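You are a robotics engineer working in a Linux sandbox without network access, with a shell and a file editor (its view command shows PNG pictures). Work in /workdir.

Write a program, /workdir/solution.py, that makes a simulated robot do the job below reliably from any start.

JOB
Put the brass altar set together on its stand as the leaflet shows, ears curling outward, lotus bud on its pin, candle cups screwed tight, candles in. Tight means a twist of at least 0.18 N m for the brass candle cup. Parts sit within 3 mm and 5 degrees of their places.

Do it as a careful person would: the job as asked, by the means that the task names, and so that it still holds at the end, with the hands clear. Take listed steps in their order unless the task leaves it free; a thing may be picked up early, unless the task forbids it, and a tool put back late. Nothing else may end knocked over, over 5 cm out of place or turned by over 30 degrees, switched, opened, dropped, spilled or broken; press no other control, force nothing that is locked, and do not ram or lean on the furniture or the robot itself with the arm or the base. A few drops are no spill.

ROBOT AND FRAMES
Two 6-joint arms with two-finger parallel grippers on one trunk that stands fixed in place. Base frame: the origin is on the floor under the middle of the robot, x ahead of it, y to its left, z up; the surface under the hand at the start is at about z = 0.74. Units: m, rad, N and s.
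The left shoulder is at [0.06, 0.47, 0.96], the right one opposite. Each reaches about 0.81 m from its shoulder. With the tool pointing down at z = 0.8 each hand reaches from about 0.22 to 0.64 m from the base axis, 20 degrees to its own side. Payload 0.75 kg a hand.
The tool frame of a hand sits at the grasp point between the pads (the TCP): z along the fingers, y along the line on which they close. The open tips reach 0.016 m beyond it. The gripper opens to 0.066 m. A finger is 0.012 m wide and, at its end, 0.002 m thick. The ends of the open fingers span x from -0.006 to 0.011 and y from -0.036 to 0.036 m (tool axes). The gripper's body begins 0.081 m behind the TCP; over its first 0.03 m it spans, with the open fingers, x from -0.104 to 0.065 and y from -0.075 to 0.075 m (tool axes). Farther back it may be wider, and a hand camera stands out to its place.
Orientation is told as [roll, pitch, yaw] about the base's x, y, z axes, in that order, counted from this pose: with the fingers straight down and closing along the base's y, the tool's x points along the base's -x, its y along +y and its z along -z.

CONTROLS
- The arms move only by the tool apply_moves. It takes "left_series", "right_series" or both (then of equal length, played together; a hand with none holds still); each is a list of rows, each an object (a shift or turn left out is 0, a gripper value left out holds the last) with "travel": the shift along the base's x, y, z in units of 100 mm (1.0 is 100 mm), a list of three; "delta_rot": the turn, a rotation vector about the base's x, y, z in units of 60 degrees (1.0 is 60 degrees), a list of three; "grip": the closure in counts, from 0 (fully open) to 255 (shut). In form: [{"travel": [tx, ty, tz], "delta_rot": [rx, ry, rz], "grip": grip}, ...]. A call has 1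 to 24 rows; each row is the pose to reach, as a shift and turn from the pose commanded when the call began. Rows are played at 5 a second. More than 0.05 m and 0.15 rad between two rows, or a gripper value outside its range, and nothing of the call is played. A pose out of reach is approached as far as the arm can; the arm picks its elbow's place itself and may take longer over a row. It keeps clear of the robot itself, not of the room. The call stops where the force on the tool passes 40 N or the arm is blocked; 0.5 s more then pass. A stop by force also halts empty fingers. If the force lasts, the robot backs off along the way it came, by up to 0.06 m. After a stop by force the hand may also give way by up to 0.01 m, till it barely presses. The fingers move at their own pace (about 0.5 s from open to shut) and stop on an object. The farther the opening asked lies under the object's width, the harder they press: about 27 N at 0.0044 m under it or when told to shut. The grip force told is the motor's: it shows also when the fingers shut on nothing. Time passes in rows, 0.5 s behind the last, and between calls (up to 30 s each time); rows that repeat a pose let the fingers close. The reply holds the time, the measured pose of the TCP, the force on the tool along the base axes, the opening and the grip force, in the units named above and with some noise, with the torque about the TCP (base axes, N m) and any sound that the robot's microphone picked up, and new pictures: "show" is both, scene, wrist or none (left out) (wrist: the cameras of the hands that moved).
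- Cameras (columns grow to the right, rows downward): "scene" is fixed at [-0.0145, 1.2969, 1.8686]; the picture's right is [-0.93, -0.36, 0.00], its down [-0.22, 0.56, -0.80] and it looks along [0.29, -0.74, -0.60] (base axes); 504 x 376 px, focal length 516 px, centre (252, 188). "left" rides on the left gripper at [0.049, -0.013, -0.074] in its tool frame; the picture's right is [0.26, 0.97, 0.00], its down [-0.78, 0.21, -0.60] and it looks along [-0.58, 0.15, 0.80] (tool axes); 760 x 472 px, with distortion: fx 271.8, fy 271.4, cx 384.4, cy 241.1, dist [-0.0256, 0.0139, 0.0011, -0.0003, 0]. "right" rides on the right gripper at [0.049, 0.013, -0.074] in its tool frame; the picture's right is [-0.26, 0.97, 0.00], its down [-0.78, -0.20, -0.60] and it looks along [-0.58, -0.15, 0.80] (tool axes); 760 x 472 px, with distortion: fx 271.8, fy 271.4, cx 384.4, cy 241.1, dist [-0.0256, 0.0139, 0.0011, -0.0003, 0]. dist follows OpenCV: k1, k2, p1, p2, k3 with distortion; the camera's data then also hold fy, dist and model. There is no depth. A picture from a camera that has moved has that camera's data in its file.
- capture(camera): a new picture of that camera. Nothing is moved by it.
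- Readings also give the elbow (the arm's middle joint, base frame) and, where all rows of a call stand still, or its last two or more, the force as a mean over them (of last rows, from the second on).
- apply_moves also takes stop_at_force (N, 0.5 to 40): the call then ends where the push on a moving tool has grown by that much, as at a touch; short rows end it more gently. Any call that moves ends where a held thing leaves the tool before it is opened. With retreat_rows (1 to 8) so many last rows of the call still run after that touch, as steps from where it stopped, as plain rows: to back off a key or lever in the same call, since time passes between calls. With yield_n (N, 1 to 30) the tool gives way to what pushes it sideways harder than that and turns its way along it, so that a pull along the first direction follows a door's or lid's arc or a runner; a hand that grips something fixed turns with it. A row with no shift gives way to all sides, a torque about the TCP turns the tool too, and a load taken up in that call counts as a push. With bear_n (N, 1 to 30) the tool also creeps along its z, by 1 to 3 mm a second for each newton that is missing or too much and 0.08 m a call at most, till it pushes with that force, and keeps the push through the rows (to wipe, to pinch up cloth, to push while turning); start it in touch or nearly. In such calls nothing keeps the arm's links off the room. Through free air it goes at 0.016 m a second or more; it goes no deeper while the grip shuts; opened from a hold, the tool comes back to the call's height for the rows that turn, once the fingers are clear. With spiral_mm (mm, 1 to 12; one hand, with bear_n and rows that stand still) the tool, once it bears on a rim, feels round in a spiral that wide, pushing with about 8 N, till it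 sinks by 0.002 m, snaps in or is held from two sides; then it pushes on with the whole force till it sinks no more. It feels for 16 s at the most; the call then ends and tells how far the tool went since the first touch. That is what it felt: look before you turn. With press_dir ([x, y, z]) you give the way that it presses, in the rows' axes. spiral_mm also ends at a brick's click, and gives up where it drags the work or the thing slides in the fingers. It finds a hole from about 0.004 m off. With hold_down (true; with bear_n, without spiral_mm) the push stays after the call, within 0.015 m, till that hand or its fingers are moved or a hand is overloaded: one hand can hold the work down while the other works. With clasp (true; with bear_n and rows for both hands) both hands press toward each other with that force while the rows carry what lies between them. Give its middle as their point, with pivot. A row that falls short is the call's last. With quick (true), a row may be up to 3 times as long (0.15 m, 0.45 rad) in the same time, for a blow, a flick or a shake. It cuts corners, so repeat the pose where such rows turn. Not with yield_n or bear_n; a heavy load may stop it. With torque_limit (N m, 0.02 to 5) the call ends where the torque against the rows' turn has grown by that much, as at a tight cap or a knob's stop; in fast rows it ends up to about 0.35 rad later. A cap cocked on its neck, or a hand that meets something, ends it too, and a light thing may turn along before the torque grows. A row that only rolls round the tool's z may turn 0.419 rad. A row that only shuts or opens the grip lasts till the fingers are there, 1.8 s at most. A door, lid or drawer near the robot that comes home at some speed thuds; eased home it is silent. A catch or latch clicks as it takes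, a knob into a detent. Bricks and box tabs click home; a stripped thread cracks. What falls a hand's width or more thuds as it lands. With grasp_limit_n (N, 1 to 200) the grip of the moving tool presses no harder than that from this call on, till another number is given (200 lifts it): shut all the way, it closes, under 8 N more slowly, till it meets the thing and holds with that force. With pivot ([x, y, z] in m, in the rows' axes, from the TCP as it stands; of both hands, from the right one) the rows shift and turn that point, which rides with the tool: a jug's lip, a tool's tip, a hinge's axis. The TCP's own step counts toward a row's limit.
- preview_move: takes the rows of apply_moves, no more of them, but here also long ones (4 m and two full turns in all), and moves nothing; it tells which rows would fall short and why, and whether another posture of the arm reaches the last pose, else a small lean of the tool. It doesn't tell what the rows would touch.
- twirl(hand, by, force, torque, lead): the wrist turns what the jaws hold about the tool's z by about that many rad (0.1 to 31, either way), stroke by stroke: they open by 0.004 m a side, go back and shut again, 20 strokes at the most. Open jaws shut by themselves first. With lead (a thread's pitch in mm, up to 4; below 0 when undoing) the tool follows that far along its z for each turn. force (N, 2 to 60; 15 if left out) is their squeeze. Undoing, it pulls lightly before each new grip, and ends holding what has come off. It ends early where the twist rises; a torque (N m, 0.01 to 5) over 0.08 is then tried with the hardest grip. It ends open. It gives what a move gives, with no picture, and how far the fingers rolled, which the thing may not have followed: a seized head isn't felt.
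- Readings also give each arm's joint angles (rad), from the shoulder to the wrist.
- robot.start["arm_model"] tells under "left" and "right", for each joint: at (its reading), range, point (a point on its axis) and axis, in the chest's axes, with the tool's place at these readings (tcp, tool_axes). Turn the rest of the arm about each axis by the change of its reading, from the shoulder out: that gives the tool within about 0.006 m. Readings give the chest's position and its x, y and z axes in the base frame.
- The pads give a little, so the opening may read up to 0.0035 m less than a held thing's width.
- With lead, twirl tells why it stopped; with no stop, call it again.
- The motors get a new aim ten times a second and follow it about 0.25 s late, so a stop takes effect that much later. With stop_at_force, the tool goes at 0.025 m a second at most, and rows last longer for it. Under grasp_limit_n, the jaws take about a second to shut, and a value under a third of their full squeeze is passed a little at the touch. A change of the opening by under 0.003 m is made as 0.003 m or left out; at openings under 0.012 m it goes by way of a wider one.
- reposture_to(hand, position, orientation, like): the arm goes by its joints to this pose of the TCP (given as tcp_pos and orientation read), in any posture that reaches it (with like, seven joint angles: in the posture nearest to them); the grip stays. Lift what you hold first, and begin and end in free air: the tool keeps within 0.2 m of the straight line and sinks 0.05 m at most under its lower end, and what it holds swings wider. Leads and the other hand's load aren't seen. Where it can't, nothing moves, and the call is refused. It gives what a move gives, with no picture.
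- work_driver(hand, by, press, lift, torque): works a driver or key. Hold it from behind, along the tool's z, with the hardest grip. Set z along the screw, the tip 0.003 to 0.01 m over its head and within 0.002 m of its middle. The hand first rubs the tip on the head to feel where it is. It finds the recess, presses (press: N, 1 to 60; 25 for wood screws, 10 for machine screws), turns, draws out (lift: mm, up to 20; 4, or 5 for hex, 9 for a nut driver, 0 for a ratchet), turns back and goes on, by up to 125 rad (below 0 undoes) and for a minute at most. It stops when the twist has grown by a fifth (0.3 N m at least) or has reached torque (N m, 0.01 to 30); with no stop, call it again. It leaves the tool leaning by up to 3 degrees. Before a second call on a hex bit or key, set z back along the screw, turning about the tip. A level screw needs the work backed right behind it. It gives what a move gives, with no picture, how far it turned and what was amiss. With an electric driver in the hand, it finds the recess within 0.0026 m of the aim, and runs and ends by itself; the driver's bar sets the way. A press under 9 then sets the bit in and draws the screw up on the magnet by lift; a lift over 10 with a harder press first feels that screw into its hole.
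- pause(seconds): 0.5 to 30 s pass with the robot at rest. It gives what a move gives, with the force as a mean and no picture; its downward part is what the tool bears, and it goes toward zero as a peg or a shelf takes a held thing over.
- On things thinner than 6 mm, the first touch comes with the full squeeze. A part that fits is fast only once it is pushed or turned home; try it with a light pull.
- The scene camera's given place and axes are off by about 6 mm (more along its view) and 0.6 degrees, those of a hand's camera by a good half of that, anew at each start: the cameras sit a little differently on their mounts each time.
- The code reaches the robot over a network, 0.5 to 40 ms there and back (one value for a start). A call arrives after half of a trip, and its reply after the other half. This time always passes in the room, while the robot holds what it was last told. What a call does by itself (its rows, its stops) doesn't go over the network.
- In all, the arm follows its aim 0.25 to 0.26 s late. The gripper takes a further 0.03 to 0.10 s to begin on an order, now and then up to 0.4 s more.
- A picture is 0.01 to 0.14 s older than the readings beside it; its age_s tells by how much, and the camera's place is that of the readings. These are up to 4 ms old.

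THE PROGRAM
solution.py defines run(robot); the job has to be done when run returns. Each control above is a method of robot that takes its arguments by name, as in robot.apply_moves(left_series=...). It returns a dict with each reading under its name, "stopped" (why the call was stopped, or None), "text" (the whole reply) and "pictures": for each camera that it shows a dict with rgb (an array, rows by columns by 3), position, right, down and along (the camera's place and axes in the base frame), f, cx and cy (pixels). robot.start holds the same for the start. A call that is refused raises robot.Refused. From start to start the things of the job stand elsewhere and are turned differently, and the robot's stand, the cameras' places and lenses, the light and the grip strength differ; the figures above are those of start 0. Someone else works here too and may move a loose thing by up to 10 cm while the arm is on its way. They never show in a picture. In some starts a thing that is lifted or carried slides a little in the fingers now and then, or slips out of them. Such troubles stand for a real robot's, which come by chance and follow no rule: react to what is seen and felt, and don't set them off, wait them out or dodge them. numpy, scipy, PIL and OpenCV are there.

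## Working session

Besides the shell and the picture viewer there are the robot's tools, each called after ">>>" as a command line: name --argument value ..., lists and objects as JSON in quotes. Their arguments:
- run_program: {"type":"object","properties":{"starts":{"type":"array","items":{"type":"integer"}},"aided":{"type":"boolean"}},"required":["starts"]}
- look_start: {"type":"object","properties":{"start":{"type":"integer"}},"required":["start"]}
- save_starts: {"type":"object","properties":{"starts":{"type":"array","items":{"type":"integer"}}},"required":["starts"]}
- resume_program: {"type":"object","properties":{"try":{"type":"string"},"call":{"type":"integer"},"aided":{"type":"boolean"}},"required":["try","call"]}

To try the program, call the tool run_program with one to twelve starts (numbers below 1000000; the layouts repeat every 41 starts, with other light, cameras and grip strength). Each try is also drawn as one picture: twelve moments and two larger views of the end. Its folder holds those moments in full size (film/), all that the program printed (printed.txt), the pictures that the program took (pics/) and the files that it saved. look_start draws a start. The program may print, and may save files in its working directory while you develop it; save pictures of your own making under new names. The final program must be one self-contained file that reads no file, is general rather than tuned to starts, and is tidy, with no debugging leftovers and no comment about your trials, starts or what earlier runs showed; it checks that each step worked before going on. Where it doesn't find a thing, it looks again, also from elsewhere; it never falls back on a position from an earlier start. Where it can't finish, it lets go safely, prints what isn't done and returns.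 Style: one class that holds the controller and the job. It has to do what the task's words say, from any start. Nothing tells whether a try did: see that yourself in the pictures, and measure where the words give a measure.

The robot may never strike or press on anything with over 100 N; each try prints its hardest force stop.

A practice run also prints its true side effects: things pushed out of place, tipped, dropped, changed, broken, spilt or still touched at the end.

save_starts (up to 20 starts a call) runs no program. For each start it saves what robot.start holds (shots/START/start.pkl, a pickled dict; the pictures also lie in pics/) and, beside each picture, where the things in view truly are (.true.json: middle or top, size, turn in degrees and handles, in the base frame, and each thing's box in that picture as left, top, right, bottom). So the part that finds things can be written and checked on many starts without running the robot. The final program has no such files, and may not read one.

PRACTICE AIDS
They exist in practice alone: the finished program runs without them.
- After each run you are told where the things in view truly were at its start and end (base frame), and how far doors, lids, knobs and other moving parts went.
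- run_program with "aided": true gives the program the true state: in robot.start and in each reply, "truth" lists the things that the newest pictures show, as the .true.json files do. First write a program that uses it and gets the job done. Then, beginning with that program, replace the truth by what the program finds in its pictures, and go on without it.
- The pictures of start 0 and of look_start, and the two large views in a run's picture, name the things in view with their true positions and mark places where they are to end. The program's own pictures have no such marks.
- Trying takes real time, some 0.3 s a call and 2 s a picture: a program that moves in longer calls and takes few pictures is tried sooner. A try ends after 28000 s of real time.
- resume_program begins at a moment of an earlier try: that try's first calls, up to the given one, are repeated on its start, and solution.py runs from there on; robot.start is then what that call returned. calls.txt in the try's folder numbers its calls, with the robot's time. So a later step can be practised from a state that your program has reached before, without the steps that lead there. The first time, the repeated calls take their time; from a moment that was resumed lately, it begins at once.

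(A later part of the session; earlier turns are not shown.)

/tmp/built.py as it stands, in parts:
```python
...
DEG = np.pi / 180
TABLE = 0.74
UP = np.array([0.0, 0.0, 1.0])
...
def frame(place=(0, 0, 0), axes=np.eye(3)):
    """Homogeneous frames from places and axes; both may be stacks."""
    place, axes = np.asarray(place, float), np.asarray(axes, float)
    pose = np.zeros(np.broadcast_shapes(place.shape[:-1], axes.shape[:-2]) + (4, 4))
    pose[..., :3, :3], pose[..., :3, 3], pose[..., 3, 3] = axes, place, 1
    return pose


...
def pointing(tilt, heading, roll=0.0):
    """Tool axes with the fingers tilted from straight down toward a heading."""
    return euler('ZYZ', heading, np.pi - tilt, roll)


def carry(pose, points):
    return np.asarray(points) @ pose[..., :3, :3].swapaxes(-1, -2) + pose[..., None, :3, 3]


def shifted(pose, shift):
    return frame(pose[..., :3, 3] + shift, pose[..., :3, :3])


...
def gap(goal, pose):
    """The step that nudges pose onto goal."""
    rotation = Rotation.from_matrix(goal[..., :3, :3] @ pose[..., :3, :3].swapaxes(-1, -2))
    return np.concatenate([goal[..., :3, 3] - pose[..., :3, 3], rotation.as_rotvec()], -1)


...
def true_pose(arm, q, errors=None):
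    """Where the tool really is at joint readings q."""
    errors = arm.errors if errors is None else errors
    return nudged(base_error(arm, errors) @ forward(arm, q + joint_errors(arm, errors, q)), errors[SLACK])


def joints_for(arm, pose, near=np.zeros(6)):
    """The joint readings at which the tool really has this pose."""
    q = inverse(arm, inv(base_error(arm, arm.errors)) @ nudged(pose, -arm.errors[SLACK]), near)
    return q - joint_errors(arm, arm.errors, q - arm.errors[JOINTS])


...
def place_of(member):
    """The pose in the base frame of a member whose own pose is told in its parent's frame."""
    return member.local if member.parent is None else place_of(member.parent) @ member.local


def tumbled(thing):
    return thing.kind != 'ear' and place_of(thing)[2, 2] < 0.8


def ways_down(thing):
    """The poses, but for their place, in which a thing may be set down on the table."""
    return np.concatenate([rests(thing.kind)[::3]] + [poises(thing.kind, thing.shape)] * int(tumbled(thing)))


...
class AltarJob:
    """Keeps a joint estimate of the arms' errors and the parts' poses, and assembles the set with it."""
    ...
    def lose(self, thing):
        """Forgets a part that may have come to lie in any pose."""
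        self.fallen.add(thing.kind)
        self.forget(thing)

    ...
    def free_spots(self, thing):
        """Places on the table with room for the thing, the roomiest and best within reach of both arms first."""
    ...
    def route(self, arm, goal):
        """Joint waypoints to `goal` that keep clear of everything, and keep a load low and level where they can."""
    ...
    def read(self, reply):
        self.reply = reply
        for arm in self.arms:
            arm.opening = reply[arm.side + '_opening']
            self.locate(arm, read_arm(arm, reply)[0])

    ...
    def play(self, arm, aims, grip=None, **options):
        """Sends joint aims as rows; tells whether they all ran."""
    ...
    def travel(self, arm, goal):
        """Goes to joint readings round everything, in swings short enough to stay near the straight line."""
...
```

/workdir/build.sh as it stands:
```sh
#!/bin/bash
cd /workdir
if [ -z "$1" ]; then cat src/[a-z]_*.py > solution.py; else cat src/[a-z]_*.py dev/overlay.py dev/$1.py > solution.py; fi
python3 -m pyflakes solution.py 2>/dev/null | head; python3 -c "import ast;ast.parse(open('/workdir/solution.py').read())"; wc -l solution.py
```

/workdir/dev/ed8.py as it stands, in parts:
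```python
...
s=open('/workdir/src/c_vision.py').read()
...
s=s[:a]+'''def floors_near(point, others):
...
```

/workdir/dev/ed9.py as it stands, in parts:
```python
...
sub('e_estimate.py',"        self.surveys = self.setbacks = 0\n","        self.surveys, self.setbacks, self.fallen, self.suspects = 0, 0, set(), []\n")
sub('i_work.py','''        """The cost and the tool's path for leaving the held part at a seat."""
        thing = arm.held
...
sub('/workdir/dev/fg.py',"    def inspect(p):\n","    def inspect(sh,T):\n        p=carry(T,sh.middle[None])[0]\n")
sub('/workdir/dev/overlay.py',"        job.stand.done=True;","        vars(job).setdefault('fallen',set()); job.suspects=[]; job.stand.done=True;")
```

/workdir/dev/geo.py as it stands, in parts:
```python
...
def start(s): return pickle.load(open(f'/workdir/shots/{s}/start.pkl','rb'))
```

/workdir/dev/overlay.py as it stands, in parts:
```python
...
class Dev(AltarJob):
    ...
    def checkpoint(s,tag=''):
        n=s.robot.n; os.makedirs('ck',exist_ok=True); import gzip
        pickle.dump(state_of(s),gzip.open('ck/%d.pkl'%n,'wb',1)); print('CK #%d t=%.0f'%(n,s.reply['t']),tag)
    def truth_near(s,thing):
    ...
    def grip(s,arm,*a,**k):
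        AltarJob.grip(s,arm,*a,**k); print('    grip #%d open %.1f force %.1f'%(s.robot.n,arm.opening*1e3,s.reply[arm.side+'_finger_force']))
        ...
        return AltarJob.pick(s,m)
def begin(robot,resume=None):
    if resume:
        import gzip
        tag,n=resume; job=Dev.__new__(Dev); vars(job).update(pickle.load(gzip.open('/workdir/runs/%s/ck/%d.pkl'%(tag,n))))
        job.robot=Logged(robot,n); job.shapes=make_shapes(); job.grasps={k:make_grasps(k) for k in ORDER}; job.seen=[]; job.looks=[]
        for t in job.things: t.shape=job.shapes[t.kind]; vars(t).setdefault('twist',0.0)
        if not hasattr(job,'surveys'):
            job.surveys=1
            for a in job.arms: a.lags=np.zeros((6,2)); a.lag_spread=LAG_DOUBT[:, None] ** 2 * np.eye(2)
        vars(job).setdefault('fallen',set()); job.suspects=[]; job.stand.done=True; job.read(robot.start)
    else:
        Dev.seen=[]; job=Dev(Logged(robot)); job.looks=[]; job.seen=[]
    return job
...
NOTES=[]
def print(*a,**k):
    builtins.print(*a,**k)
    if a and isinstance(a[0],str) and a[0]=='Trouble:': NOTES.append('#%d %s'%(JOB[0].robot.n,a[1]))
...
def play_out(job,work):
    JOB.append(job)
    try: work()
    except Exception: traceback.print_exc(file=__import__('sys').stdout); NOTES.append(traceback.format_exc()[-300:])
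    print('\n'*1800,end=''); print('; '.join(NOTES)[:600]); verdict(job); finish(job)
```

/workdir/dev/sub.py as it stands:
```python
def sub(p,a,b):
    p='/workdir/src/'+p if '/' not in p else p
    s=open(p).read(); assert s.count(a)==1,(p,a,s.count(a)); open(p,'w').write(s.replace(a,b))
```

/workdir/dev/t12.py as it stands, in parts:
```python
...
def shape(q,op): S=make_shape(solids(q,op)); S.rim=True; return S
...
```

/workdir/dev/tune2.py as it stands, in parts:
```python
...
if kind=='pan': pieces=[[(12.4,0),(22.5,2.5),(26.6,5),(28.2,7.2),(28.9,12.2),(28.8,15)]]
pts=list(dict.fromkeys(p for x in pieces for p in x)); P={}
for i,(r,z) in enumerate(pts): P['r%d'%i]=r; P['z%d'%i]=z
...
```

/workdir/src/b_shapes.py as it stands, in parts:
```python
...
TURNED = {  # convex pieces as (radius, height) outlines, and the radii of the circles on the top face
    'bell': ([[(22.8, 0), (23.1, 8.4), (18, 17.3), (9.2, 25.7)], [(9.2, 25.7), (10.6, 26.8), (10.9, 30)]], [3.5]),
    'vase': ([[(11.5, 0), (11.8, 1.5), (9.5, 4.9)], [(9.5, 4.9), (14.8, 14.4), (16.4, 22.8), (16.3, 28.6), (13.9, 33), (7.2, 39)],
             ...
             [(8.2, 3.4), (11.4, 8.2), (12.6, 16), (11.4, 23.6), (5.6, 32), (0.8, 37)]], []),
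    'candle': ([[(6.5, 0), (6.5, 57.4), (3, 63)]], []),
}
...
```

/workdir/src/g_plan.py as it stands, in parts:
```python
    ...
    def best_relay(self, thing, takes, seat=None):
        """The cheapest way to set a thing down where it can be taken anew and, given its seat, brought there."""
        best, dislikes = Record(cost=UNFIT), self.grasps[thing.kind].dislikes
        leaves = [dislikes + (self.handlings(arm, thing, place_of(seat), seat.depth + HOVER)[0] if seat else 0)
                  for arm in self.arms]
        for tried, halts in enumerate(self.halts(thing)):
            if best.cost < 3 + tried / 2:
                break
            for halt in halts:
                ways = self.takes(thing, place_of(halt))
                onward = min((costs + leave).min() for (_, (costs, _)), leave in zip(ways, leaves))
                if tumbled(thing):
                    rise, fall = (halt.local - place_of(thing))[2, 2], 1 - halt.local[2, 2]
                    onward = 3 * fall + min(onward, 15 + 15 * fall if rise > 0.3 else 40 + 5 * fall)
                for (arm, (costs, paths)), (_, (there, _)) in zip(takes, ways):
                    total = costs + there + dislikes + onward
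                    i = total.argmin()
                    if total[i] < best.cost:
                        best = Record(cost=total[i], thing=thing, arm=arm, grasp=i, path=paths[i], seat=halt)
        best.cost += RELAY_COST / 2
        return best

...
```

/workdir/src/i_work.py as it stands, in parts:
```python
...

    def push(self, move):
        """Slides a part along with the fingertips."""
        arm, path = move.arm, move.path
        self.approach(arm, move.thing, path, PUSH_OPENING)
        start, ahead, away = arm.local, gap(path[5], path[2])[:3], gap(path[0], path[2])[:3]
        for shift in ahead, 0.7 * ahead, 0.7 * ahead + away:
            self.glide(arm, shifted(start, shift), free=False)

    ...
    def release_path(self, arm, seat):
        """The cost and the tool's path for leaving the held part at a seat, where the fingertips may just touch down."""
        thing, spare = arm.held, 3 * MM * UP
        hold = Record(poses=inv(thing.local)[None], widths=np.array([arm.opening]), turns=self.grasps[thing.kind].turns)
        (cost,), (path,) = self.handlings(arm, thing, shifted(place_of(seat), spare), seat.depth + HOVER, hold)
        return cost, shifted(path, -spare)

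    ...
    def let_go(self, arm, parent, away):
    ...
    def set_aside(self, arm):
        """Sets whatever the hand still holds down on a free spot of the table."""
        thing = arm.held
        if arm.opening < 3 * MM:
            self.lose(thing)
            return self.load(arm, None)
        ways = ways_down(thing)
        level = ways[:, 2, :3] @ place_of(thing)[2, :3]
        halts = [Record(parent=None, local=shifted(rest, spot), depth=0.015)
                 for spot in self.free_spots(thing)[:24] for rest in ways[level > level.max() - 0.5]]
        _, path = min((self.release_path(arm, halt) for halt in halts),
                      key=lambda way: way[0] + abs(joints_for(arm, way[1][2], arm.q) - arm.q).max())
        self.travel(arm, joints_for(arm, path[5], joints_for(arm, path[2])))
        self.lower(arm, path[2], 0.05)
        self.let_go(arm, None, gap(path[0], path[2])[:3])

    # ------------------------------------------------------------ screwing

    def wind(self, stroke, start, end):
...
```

```bash
cd /workdir/dev; python3 -c "
import cv2,numpy as np
a=[cv2.imread('v/%s.png'%k) for k in('cup','bud')]; p=cv2.imread('v/pan.png')[:540]; p=cv2.resize(p,(1800,450))
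cv2.imwrite('v/a.png',np.vstack([a[0][:450,:1800],a[1][:450,:1800],p]))"; export OMP_NUM_THREADS=1; (timeout 550 python3 tune2.py neck > /tmp/neck.txt 2>&1 & timeout 550 python3 tune2.py vase > /tmp/vase.txt 2>&1; wait); grep -v "^0\.\|^{" /tmp/neck.txt /tmp/vase.txt -h
```

```text
neck [15. 22. 23. 24. 24. 30. 30. 31. 32. 38. 39. 39. 40. 41. 41. 49. 58. 60.]
support 0.60 depth [-0.1 -0.  -0.3 -0.2 -0.2 -0.5  0.5  0.5 -0.3 -0.2 -0.9 -1.1 -0.5 -1.4 -0.6 -0.8 -1.6 -2.1]
([[(10.3, 0.0), (10.4, 3.1), (7.6, 5.3)], [(7.6, 5.3), (11.8, 8.0), (11.7, 15.9), (7.1, 19.7)], [(7.1, 19.7), (10.4, 20.9), (10.5, 24.0)]], [3.4])
support 0.64 depth [ 0.1  0.6 -0.1  0.4  0.2 -0.   1.1  1.1  0.5  0.6 -0.  -0.2  0.2 -0.4  0.3  0.2 -0.2 -0.9]
vase [ 7. 11. 18. 20. 20. 26. 39. 40. 40. 40. 40. 41. 41. 49. 50. 51. 51. 56.]
support 0.57 depth [-0.3 -2.  -1.6 -2.6 -0.1 -1.  -0.5 -0.3 -0.7 -0.4  0.  -1.4 -0.7 -1.2 -0.3 -1.  -1.6 -1.6]
([[(11.7, 0.0), (11.8, 3.1), (9.7, 4.9)], [(9.7, 4.9), (15.2, 14.8), (17.6, 21.6), (17.1, 28.7), (14.8, 33.0), (7.0, 39.5)], [(7.0, 39.5), (10.4, 42.4), (11.0, 45.0)]], [3.4])
support 0.62 depth [ 0.2 -0.9 -0.2 -1.   0.1 -0.3 -0.1  0.2 -0.3  0.2  0.3 -0.7 -0.4 -0.6  0.4 -0.4 -1.2  0.3]
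```

View /workdir/dev/v/a.png

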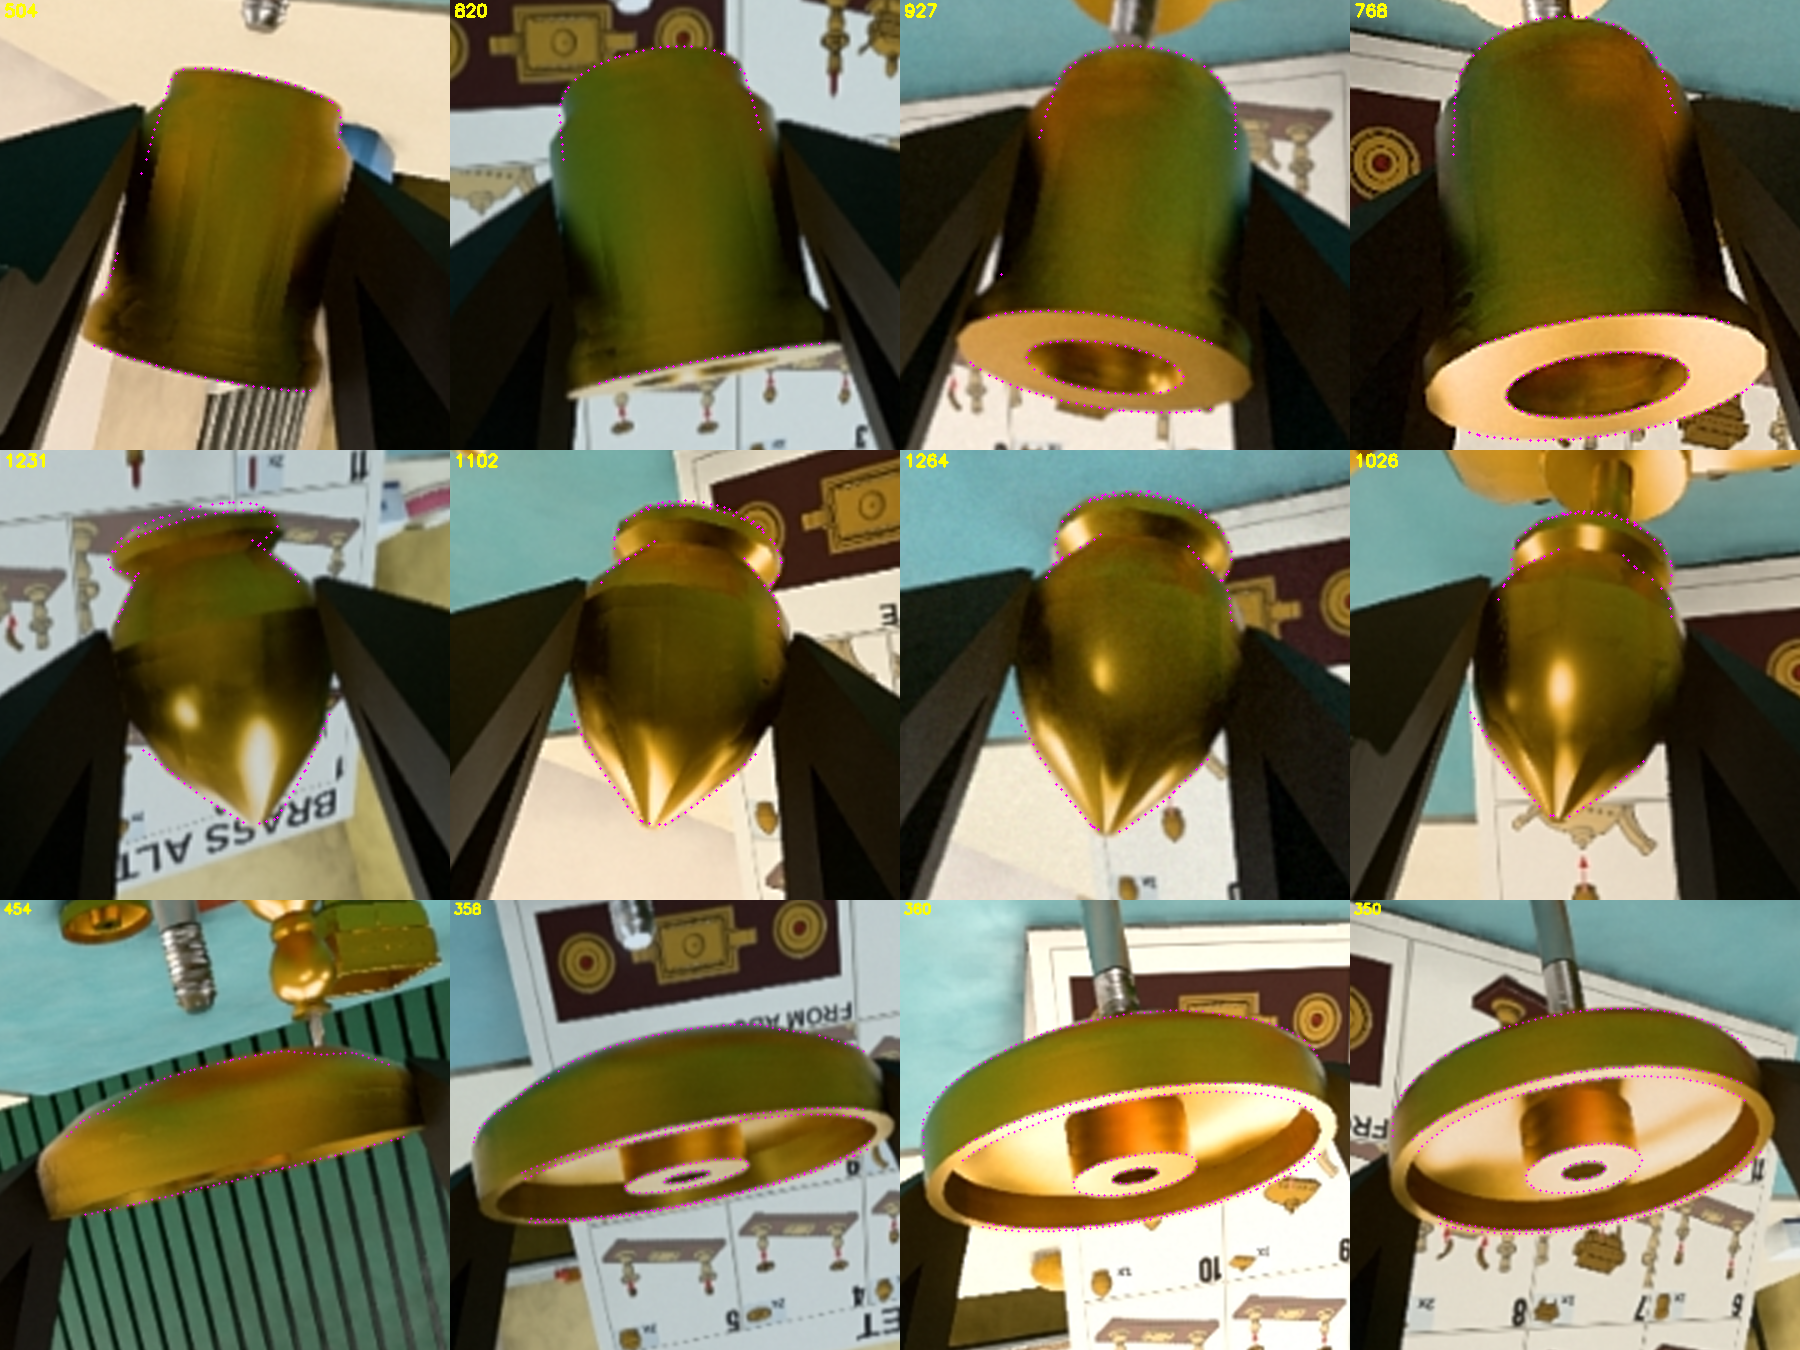

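```bash
cd /workdir/dev; python3 - <<'E'
s=open('tune2.py').read()
s=s.replace("pts=list(","""if kind=='pan': pieces=[[(14,0),(22.4,2.5),(26.2,4.8),(28.4,6.8),(28.9,15)]]
if kind=='cup': pieces=[[(10.8,0),(11,6)], [(11,6),(13.4,8.5),(13.4,28)], [(13.4,28),(15.5,31),(15.5,34)]]
if kind=='bud': pieces=[[(10.5,0),(10.7,2.5),(7.5,4.7)], [(7.5,4.7),(11.5,9),(13.4,16),(12,23.6),(6,32),(0.6,37)]]
pts=list(""")
open('tune2.py','w').write(s)
E
export OMP_NUM_THREADS=1; (timeout 550 python3 tune2.py cup > /tmp/cup.txt 2>&1 & timeout 250 python3 tune2.py bud > /tmp/bud.txt 2>&1; timeout 250 python3 tune2.py pan > /tmp/pan.txt; wait); grep -v "^0\.\|^{" /tmp/cup.txt /tmp/bud.txt /tmp/pan.txt -h; python3 -c "
import cv2,numpy as np
a=[cv2.imread('v/%s.png'%k)[:450,:1800] for k in('cup','bud','neck','vase')]
cv2.imwrite('v/a.png',np.vstack(a))"
```

```text
cup [ 2. 14. 14. 16. 28. 28. 32. 36. 37. 38. 38. 39. 41. 41. 61.]
support 0.61 depth [1.4 2.3 1.5 2.9 3.5 2.7 2.9 2.7 2.4 3.7 3.4 3.  3.3 2.5 2.4]
([[(10.6, 0.0), (12.8, 5.8)], [(12.8, 5.8), (13.6, 7.5), (13.3, 28.0)], [(13.3, 28.0), (15.5, 31.2), (15.2, 34.0)]], [8.2])
support 0.70 depth [ 0.3  0.3 -0.6  0.8  0.4 -0.1  0.1 -0.4 -0.8  0.1  0.2 -0.1  0.2 -0.5 -0.5]
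bud [ 3. 20. 21. 22. 24. 26. 31. 33. 33.]
support 0.57 depth [-3.5 -4.1 -4.1 -4.6 -2.7 -4.2 -4.3 -3.6 -4.8]
([[(10.5, 0.0), (10.7, 1.8), (9.1, 4.3)], [(9.1, 4.3), (12.4, 9.0), (14.4, 15.8), (12.8, 24.0), (6.0, 32.2), (1.4, 37.0)]], [])
support 0.65 depth [ 2.  -0.4  0.1 -0.5  0.7 -0.4 -0.5 -0.3 -1.7]
pan [ 4. 14. 15. 15. 22. 25. 26. 27. 32. 33. 35. 41. 41. 42. 44. 49. 51. 64.]
support 0.62 depth [-7.9 -5.6 -1.1 -1.6  0.3 -1.  -0.9 -1.6 -0.6 -1.2 -0.8 -0.6 -0.7  0.2 -0.3 -0.6 -0.5  0.3]
([[(14.6, 0.0), (22.5, 2.5), (25.9, 4.7), (28.4, 6.8), (28.9, 15.0)]], [26.9, 9.1, 3.5])
support 0.64 depth [-4.5 -1.1  0.1 -0.6  0.8 -0.5 -0.2 -1.2  0.4 -0.3 -0.   0.2  0.1  1.   0.4  0.1  0.1  0.3]
```

View /workdir/dev/v/a.png

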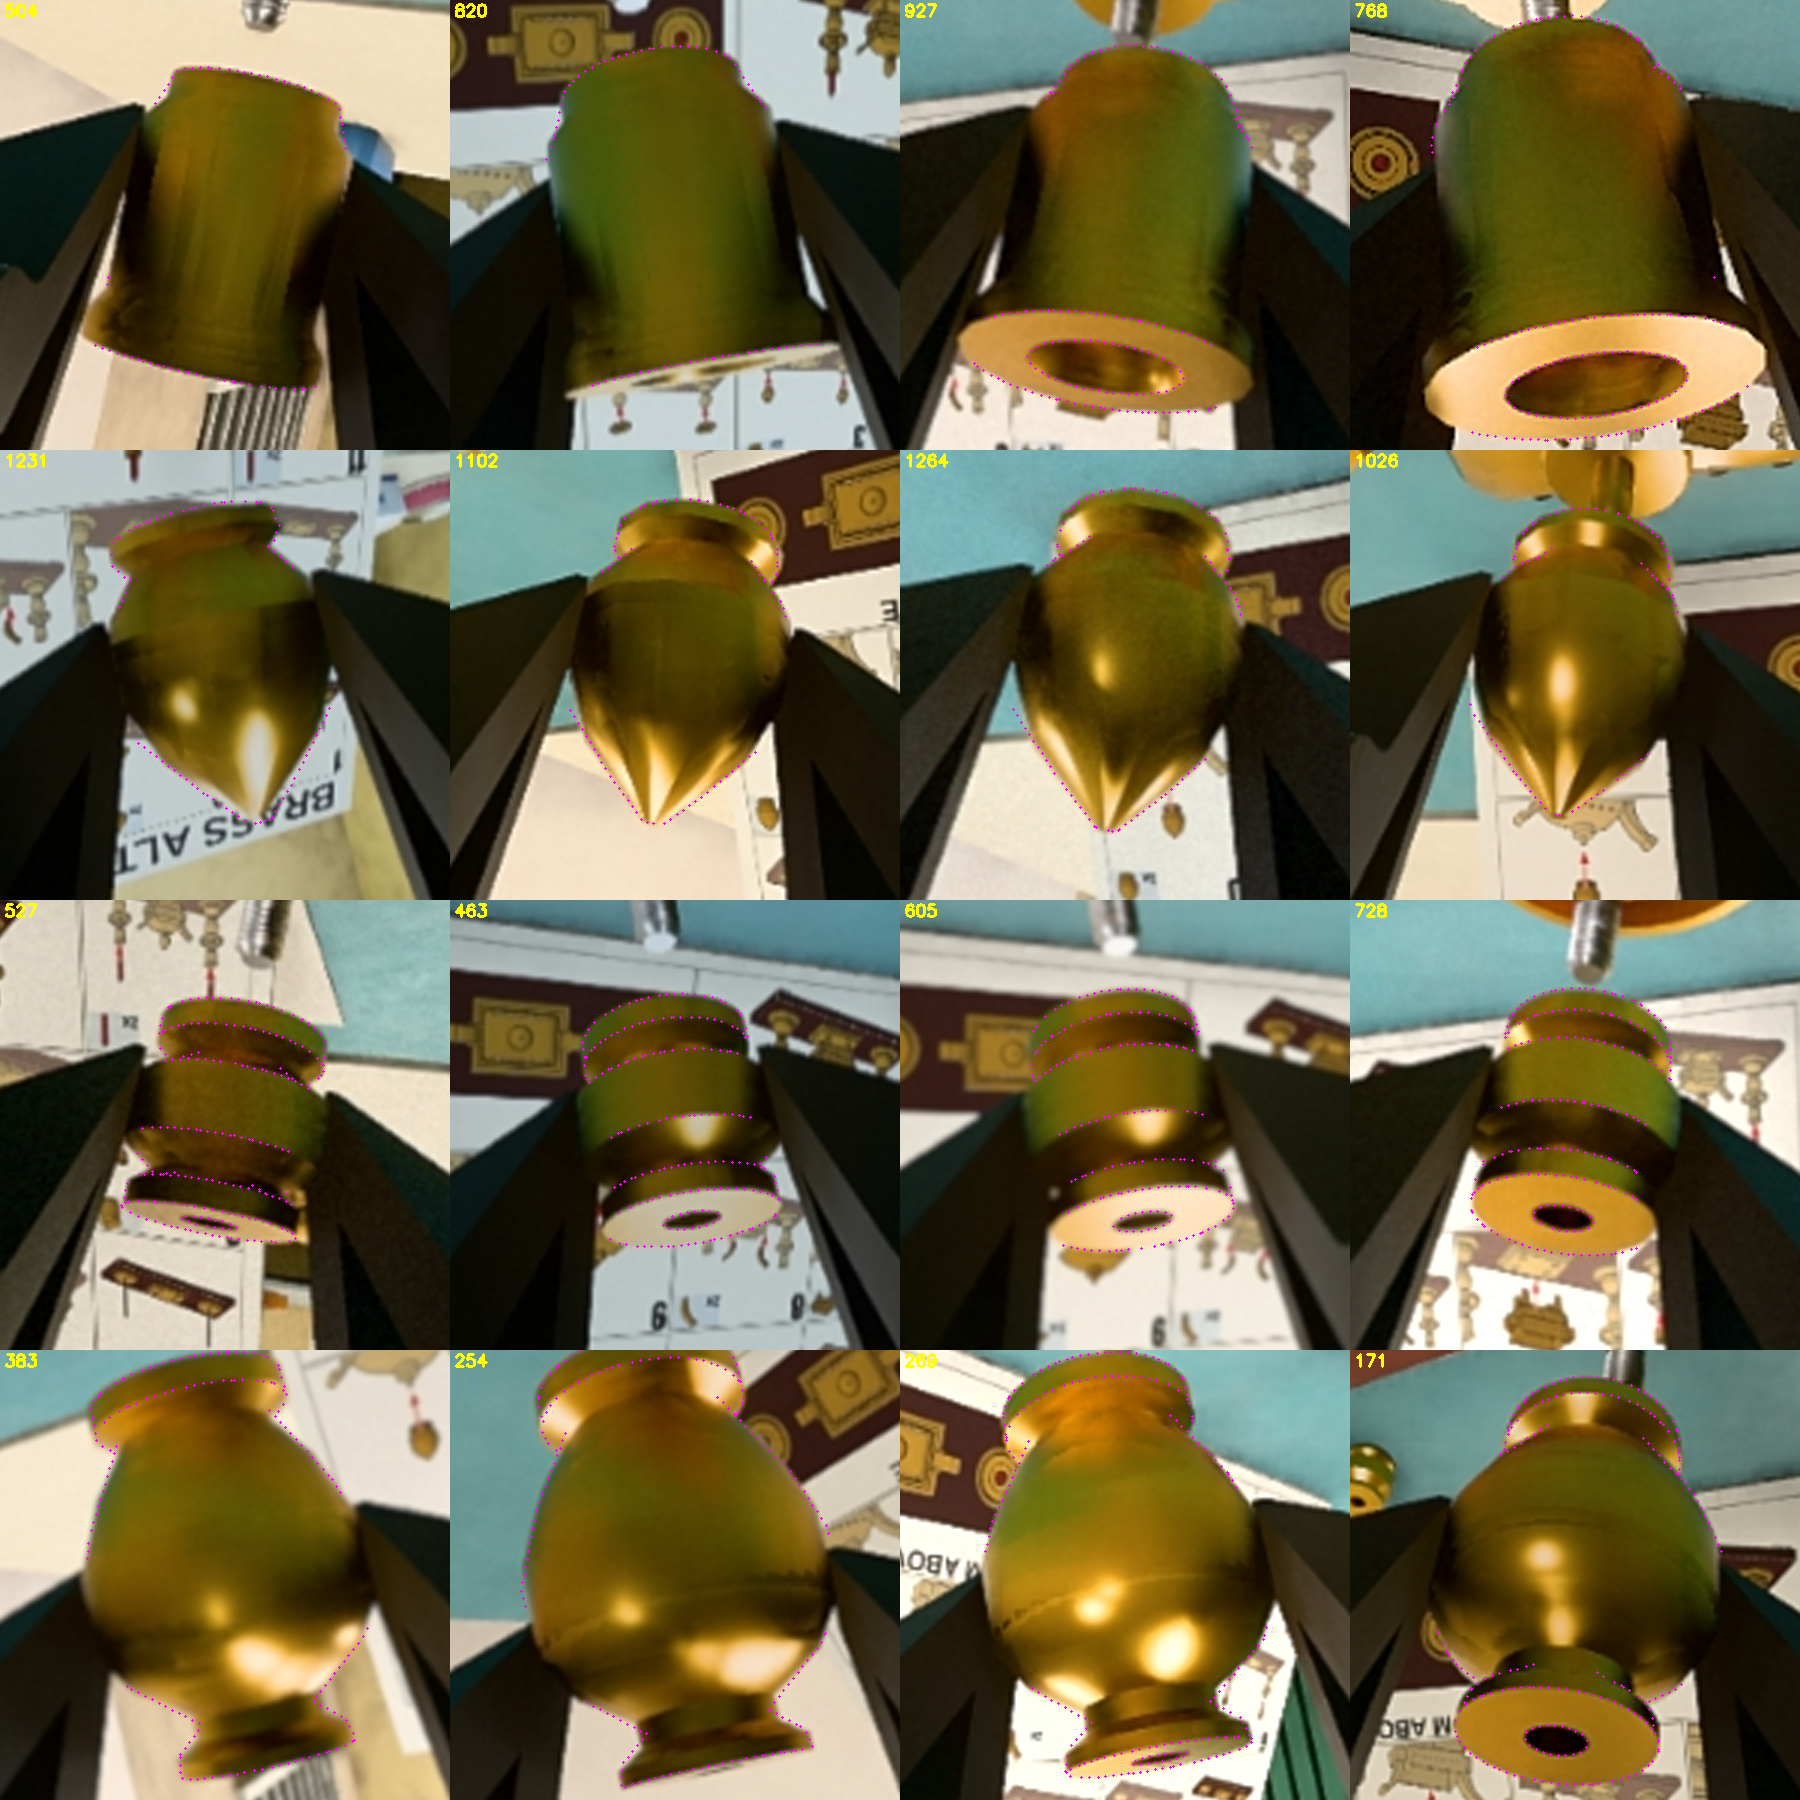

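```bash
cd /workdir/dev && python3 - <<'E'
from sub import sub
p='/workdir/src/b_shapes.py'; s=open(p).read()
a=s.index("    'bell': ([[(22.8"); b=s.index("    'candle': ([[")
s=s[:a]+'''    'bell': ([[(22.2, 0), (23.1, 8.8), (18, 17.4), (9.5, 24.9)], [(9.5, 24.9), (10.6, 26.3), (11, 30)]], [3.4]),
    'vase': ([[(11.7, 0), (11.8, 3.1), (9.7, 4.9)],
              [(9.7, 4.9), (15.2, 14.8), (17.4, 21.6), (17.1, 28.7), (14.8, 33), (7, 39.5)],
              [(7, 39.5), (10.4, 42.4), (11, 45)]], [3.4]),
    'pan': ([[(15.4, 0), (22.4, 2.5), (26.2, 5), (28.2, 6.6), (28.9, 15)]], [26.8, 9, 3.4]),
    'neck': ([[(10.3, 0), (10.4, 3.1), (7.6, 5.3)], [(7.6, 5.3), (11.8, 8), (11.7, 15.9), (7.1, 19.7)],
              [(7.1, 19.7), (10.4, 20.9), (10.5, 24)]], [3.4]),
    'cup': ([[(10.6, 0), (12.8, 5.8)], [(12.8, 5.8), (13.6, 7.5), (13.3, 28)],
             [(13.3, 28), (15.5, 31.2), (15.2, 34)]], [8.2]),
    'bud': ([[(10.5, 0), (10.7, 1.8), (9.1, 4.3)],
             [(9.1, 4.3), (12.4, 9), (14.2, 15.8), (12.8, 24), (6, 32.2), (1.4, 37)]], []),
'''+s[b:]
open(p,'w').write(s)
sub('i_work.py','''        ways = ways_down(thing)
        level = ways[:, 2, :3] @ place_of(thing)[2, :3]
        halts = [Record(parent=None, local=shifted(rest, spot), depth=0.015)
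                 for spot in self.free_spots(thing)[:24] for rest in ways[level > level.max() - 0.5]]
        _, path = min((self.release_path(arm, halt) for halt in halts),
                      key=lambda way: way[0] + abs(joints_for(arm, way[1][2], arm.q) - arm.q).max())
''','''        anyhow = frame(axes=pointing(25 * DEG, np.arange(-60, 61, 30) * DEG)) @ thing.local
        anyhow = shifted(anyhow, (TABLE - min(carry(anyhow[0], thing.shape.corners)[:, 2].min(), -0.02)) * UP)
        ways = []
        for spot, rest in itertools.product(self.free_spots(thing)[:24], [*ways_down(thing), *anyhow]):
            cost, path = self.release_path(arm, Record(parent=None, local=shifted(rest, spot), depth=0.015))
            cost += abs(joints_for(arm, path[2], arm.q) - arm.q).max() + 10 * norm(rest[:2, 2]) * (thing.kind != 'ear')
            ways.append(Record(cost=cost, path=path))
        path = min(ways, key=cost_of).path
''')
sub('i_work.py','''        self.let_go(arm, None, gap(path[0], path[2])[:3])

''','''        self.let_go(arm, None, gap(path[0], path[2])[:3])
        self.fallen.add(thing.kind)

''')
E
sed -n '/def set_aside/,/screwing/p' ../src/i_work.py
```

```text
    def set_aside(self, arm):
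        """Sets whatever the hand still holds down on a free spot of the table."""
        thing = arm.held
        if arm.opening < 3 * MM:
            self.lose(thing)
            return self.load(arm, None)
        anyhow = frame(axes=pointing(25 * DEG, np.arange(-60, 61, 30) * DEG)) @ thing.local
        anyhow = shifted(anyhow, (TABLE - min(carry(anyhow[0], thing.shape.corners)[:, 2].min(), -0.02)) * UP)
        ways = []
        for spot, rest in itertools.product(self.free_spots(thing)[:24], [*ways_down(thing), *anyhow]):
            cost, path = self.release_path(arm, Record(parent=None, local=shifted(rest, spot), depth=0.015))
            cost += abs(joints_for(arm, path[2], arm.q) - arm.q).max() + 10 * norm(rest[:2, 2]) * (thing.kind != 'ear')
            ways.append(Record(cost=cost, path=path))
        path = min(ways, key=cost_of).path
        self.travel(arm, joints_for(arm, path[5], joints_for(arm, path[2])))
        self.lower(arm, path[2], 0.05)
        self.let_go(arm, None, gap(path[0], path[2])[:3])
        self.fallen.add(thing.kind)

    # ------------------------------------------------------------ screwing
```

```bash
cd /workdir/dev && python3 - <<'E'
from sub import sub
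sub('i_work.py',"10 * norm(rest[:2, 2]) * (thing.kind != 'ear')","8 * norm(rest[:3, 2] - UP)")
sub('i_work.py','''        self.fallen.add(thing.kind)

''','''        if tumbled(thing):
            self.lose(thing)

''')
E
cat > e18.py <<'E'
class Drop(Dev):
    def put(s,arm,seat):
        t=arm.held
        if seat.final and t.kind in s.drop:
            s.drop.remove(t.kind); c,p=s.release_path(arm,seat); way=s.route(arm,joints_for(arm,p[5],joints_for(arm,p[2])))
            Q=np.vstack([np.linspace(a,b,12) for a,b in zip([arm.q,*way],way)]); z=true_pose(arm,Q)[:,2,3]; i=np.argmax(z>min(.84,z.max()-.01))
            s.travel(arm,Q[i]); print('FORCED DROP',t.kind,place_of(t)[:3,3]*1e3); s.play(arm,np.linspace(arm.aim,arm.aim+np.array([0,0,0,0,-25,20])*DEG,5)[1:],grip=0); s.robot.pause(seconds=2); s.grip(arm,0)
            raise RuntimeError('forced drop of '+t.kind)
        return Dev.put(s,arm,seat)
    def push(s,m):
        print('PUSH',m.thing.kind,m.arm.side,place_of(m.thing)[:3,3]*1e3,gap(m.path[5],m.path[2])[:3]*1e3,m.cost); NOTES.append('push '+m.thing.kind); return Dev.push(s,m)
def run(robot):
    job=begin(robot); job.__class__=Drop; rng=np.random.default_rng(int(abs(robot.start['left_tcp_pos'][0])*1e5))
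    job.drop=list(rng.choice(['bell','vase','pan','neck','cup'],2,replace=False))+list(rng.choice(['pot','ear','lid','bud','candle'],2,replace=False)); print(job.drop)
    play_out(job,job.assemble)
E
python3 - <<'E'
s=open('/workdir/dev/overlay.py').read()
s=s.replace("def begin(robot","""    def push(s,m):
        print('PUSH',m.thing.kind,m.arm.side,place_of(m.thing)[:3,3]*1e3,gap(m.path[5],m.path[2])[:3]*1e3,m.cost); NOTES.append('push '+m.thing.kind); return AltarJob.push(s,m)
def begin(robot""")
s=s.replace("print('CK #%d t=%.0f'%(n,s.reply['t']),tag)","print('CK #%d t=%.0f rss %d'%(n,s.reply['t'],__import__('resource').getrusage(0).ru_maxrss/1e3),tag)")
open('/workdir/dev/overlay.py','w').write(s)
s=open('/workdir/dev/e18.py').read(); a=s.index('    def push'); b=s.index('def run'); open('/workdir/dev/e18.py','w').write(s[:a]+s[b:])
E
export OMP_NUM_THREADS=1; timeout 500 python3 rt.py 1 22 | cut -c1-1200; cd ..; ./build.sh e13
```

```text
1 cpu 19 max 3.4: belL 1.6 n185 z7-7-27-20 g28/28 | belR 1.9 n175 z7-7-27-20 g28/28 | vasL 0.3 n133 z8-22-22 g21/22 | vasR 0.5 n166 z8-22-22 g21/22 | panL 0.3 n205 z7-27-20 g24/24 | panR 0.4 n243 z7-27-20 g24/24 | necL 1.1 n89 z7-20-20 g20/21 | necR 1.7 n60 z7-20-20 g20/21 | cupL 0.3 n119 z7-20-20 g20/21 | cupR 0.4 n125 z7-7-20-20 g21/21 | potL 6.1 n319 z11-11-20-13 g20/20 | earR 2.8 n39 z9-13-15 g10/10 | earR> 5.2 n46 z6-13-4 g20/20 | earL 1.3 n49 z6-13-15 g10/10 | lidR 0.3 n193 z10-10-17-20-17 g18/18 | budR 0.4 n202 z7-7-19-19 g20/21 | canR 0.7 n104 z10-10-27-26 g20/20 | canR 1.0 n223 z10-13-10-27-25 g20/20
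22 cpu 21 max 3.2: belR 2.1 n262 z6-27-20 g28/28 | belL 2.2 n197 z6-6-27-20 g28/28 | vasL 0.5 n137 z8-8-21-21 g20/22 | vasR 8.4 n499 z8-16-11-27-22 g19/22 | panL 0.2 n158 z7-27-20 g24/24 | panR 0.4 n197 z7-7-27-20 g24/24 | necL 1.5 n94 z7-7-20-20 g20/21 | necR 5.8 n150 z7-7-7-21-21 g10/10 | cupR 0.1 n94 z7-20-20 g20/21 | cupL 0.3 n84 z7-13-20 g21/21 | potL> 10.7 n41 z11-13-9 g20/20 | potR 5.8 n142 z11-20-13 g20/20 | earR> 5.4 n3 z6-4 g20/20 | earL 1.6 n91 z7-15-15 g10/10 | earR>H 7.6 n57 z9-9-8 g20/20 | earR 3.7 n335 z9-13-9-15-15 g10/10 | lidR 0.7 n265 z9-9-27-17 g18/18 | budR 0.3 n86 z7-7-20-19 g21/21 | canR 0.5 n149 z10-13-27-26 g20/20 | canR 2.0 n190 z10-13-27-25 g20/20
2023 solution.py
```

```bash
cd /workdir && ls && wc -l src/*.py && cat build.sh && ./build.sh e13 && python -m pyflakes solution.py; free -m; ls runs | tail -12; df -h /workdir | tail -1
```

```text
build.sh
dev
pics
runs
shots
solution.py
src
start0
   191 src/a_head.py
   145 src/b_shapes.py
   343 src/c_vision.py
   175 src/d_grasps.py
   160 src/e_estimate.py
   201 src/f_find.py
   235 src/g_plan.py
   116 src/h_motion.py
   268 src/i_work.py
    71 src/j_job.py
  1905 total
#!/bin/bash
cd /workdir
if [ -z "$1" ]; then cat src/[a-z]_*.py > solution.py; else cat src/[a-z]_*.py dev/overlay.py dev/$1.py > solution.py; fi
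python3 -m pyflakes solution.py 2>/dev/null | head; python3 -c "import ast;ast.parse(open('/workdir/solution.py').read())"; wc -l solution.py
2023 solution.py
               total        used        free      shared  buff/cache   available
Mem:            3984         360        3366          13         487        3624
Swap:              0           0           0
037_start84
037_start88
037_start90
037_start95
038_start104
038_start118
038_start125
038_start131
038_start83
038_start86
038_start91
038_start92
/dev/vda        252G  4.3G   77G   6% /
python3.13: No module named pyflakes
```

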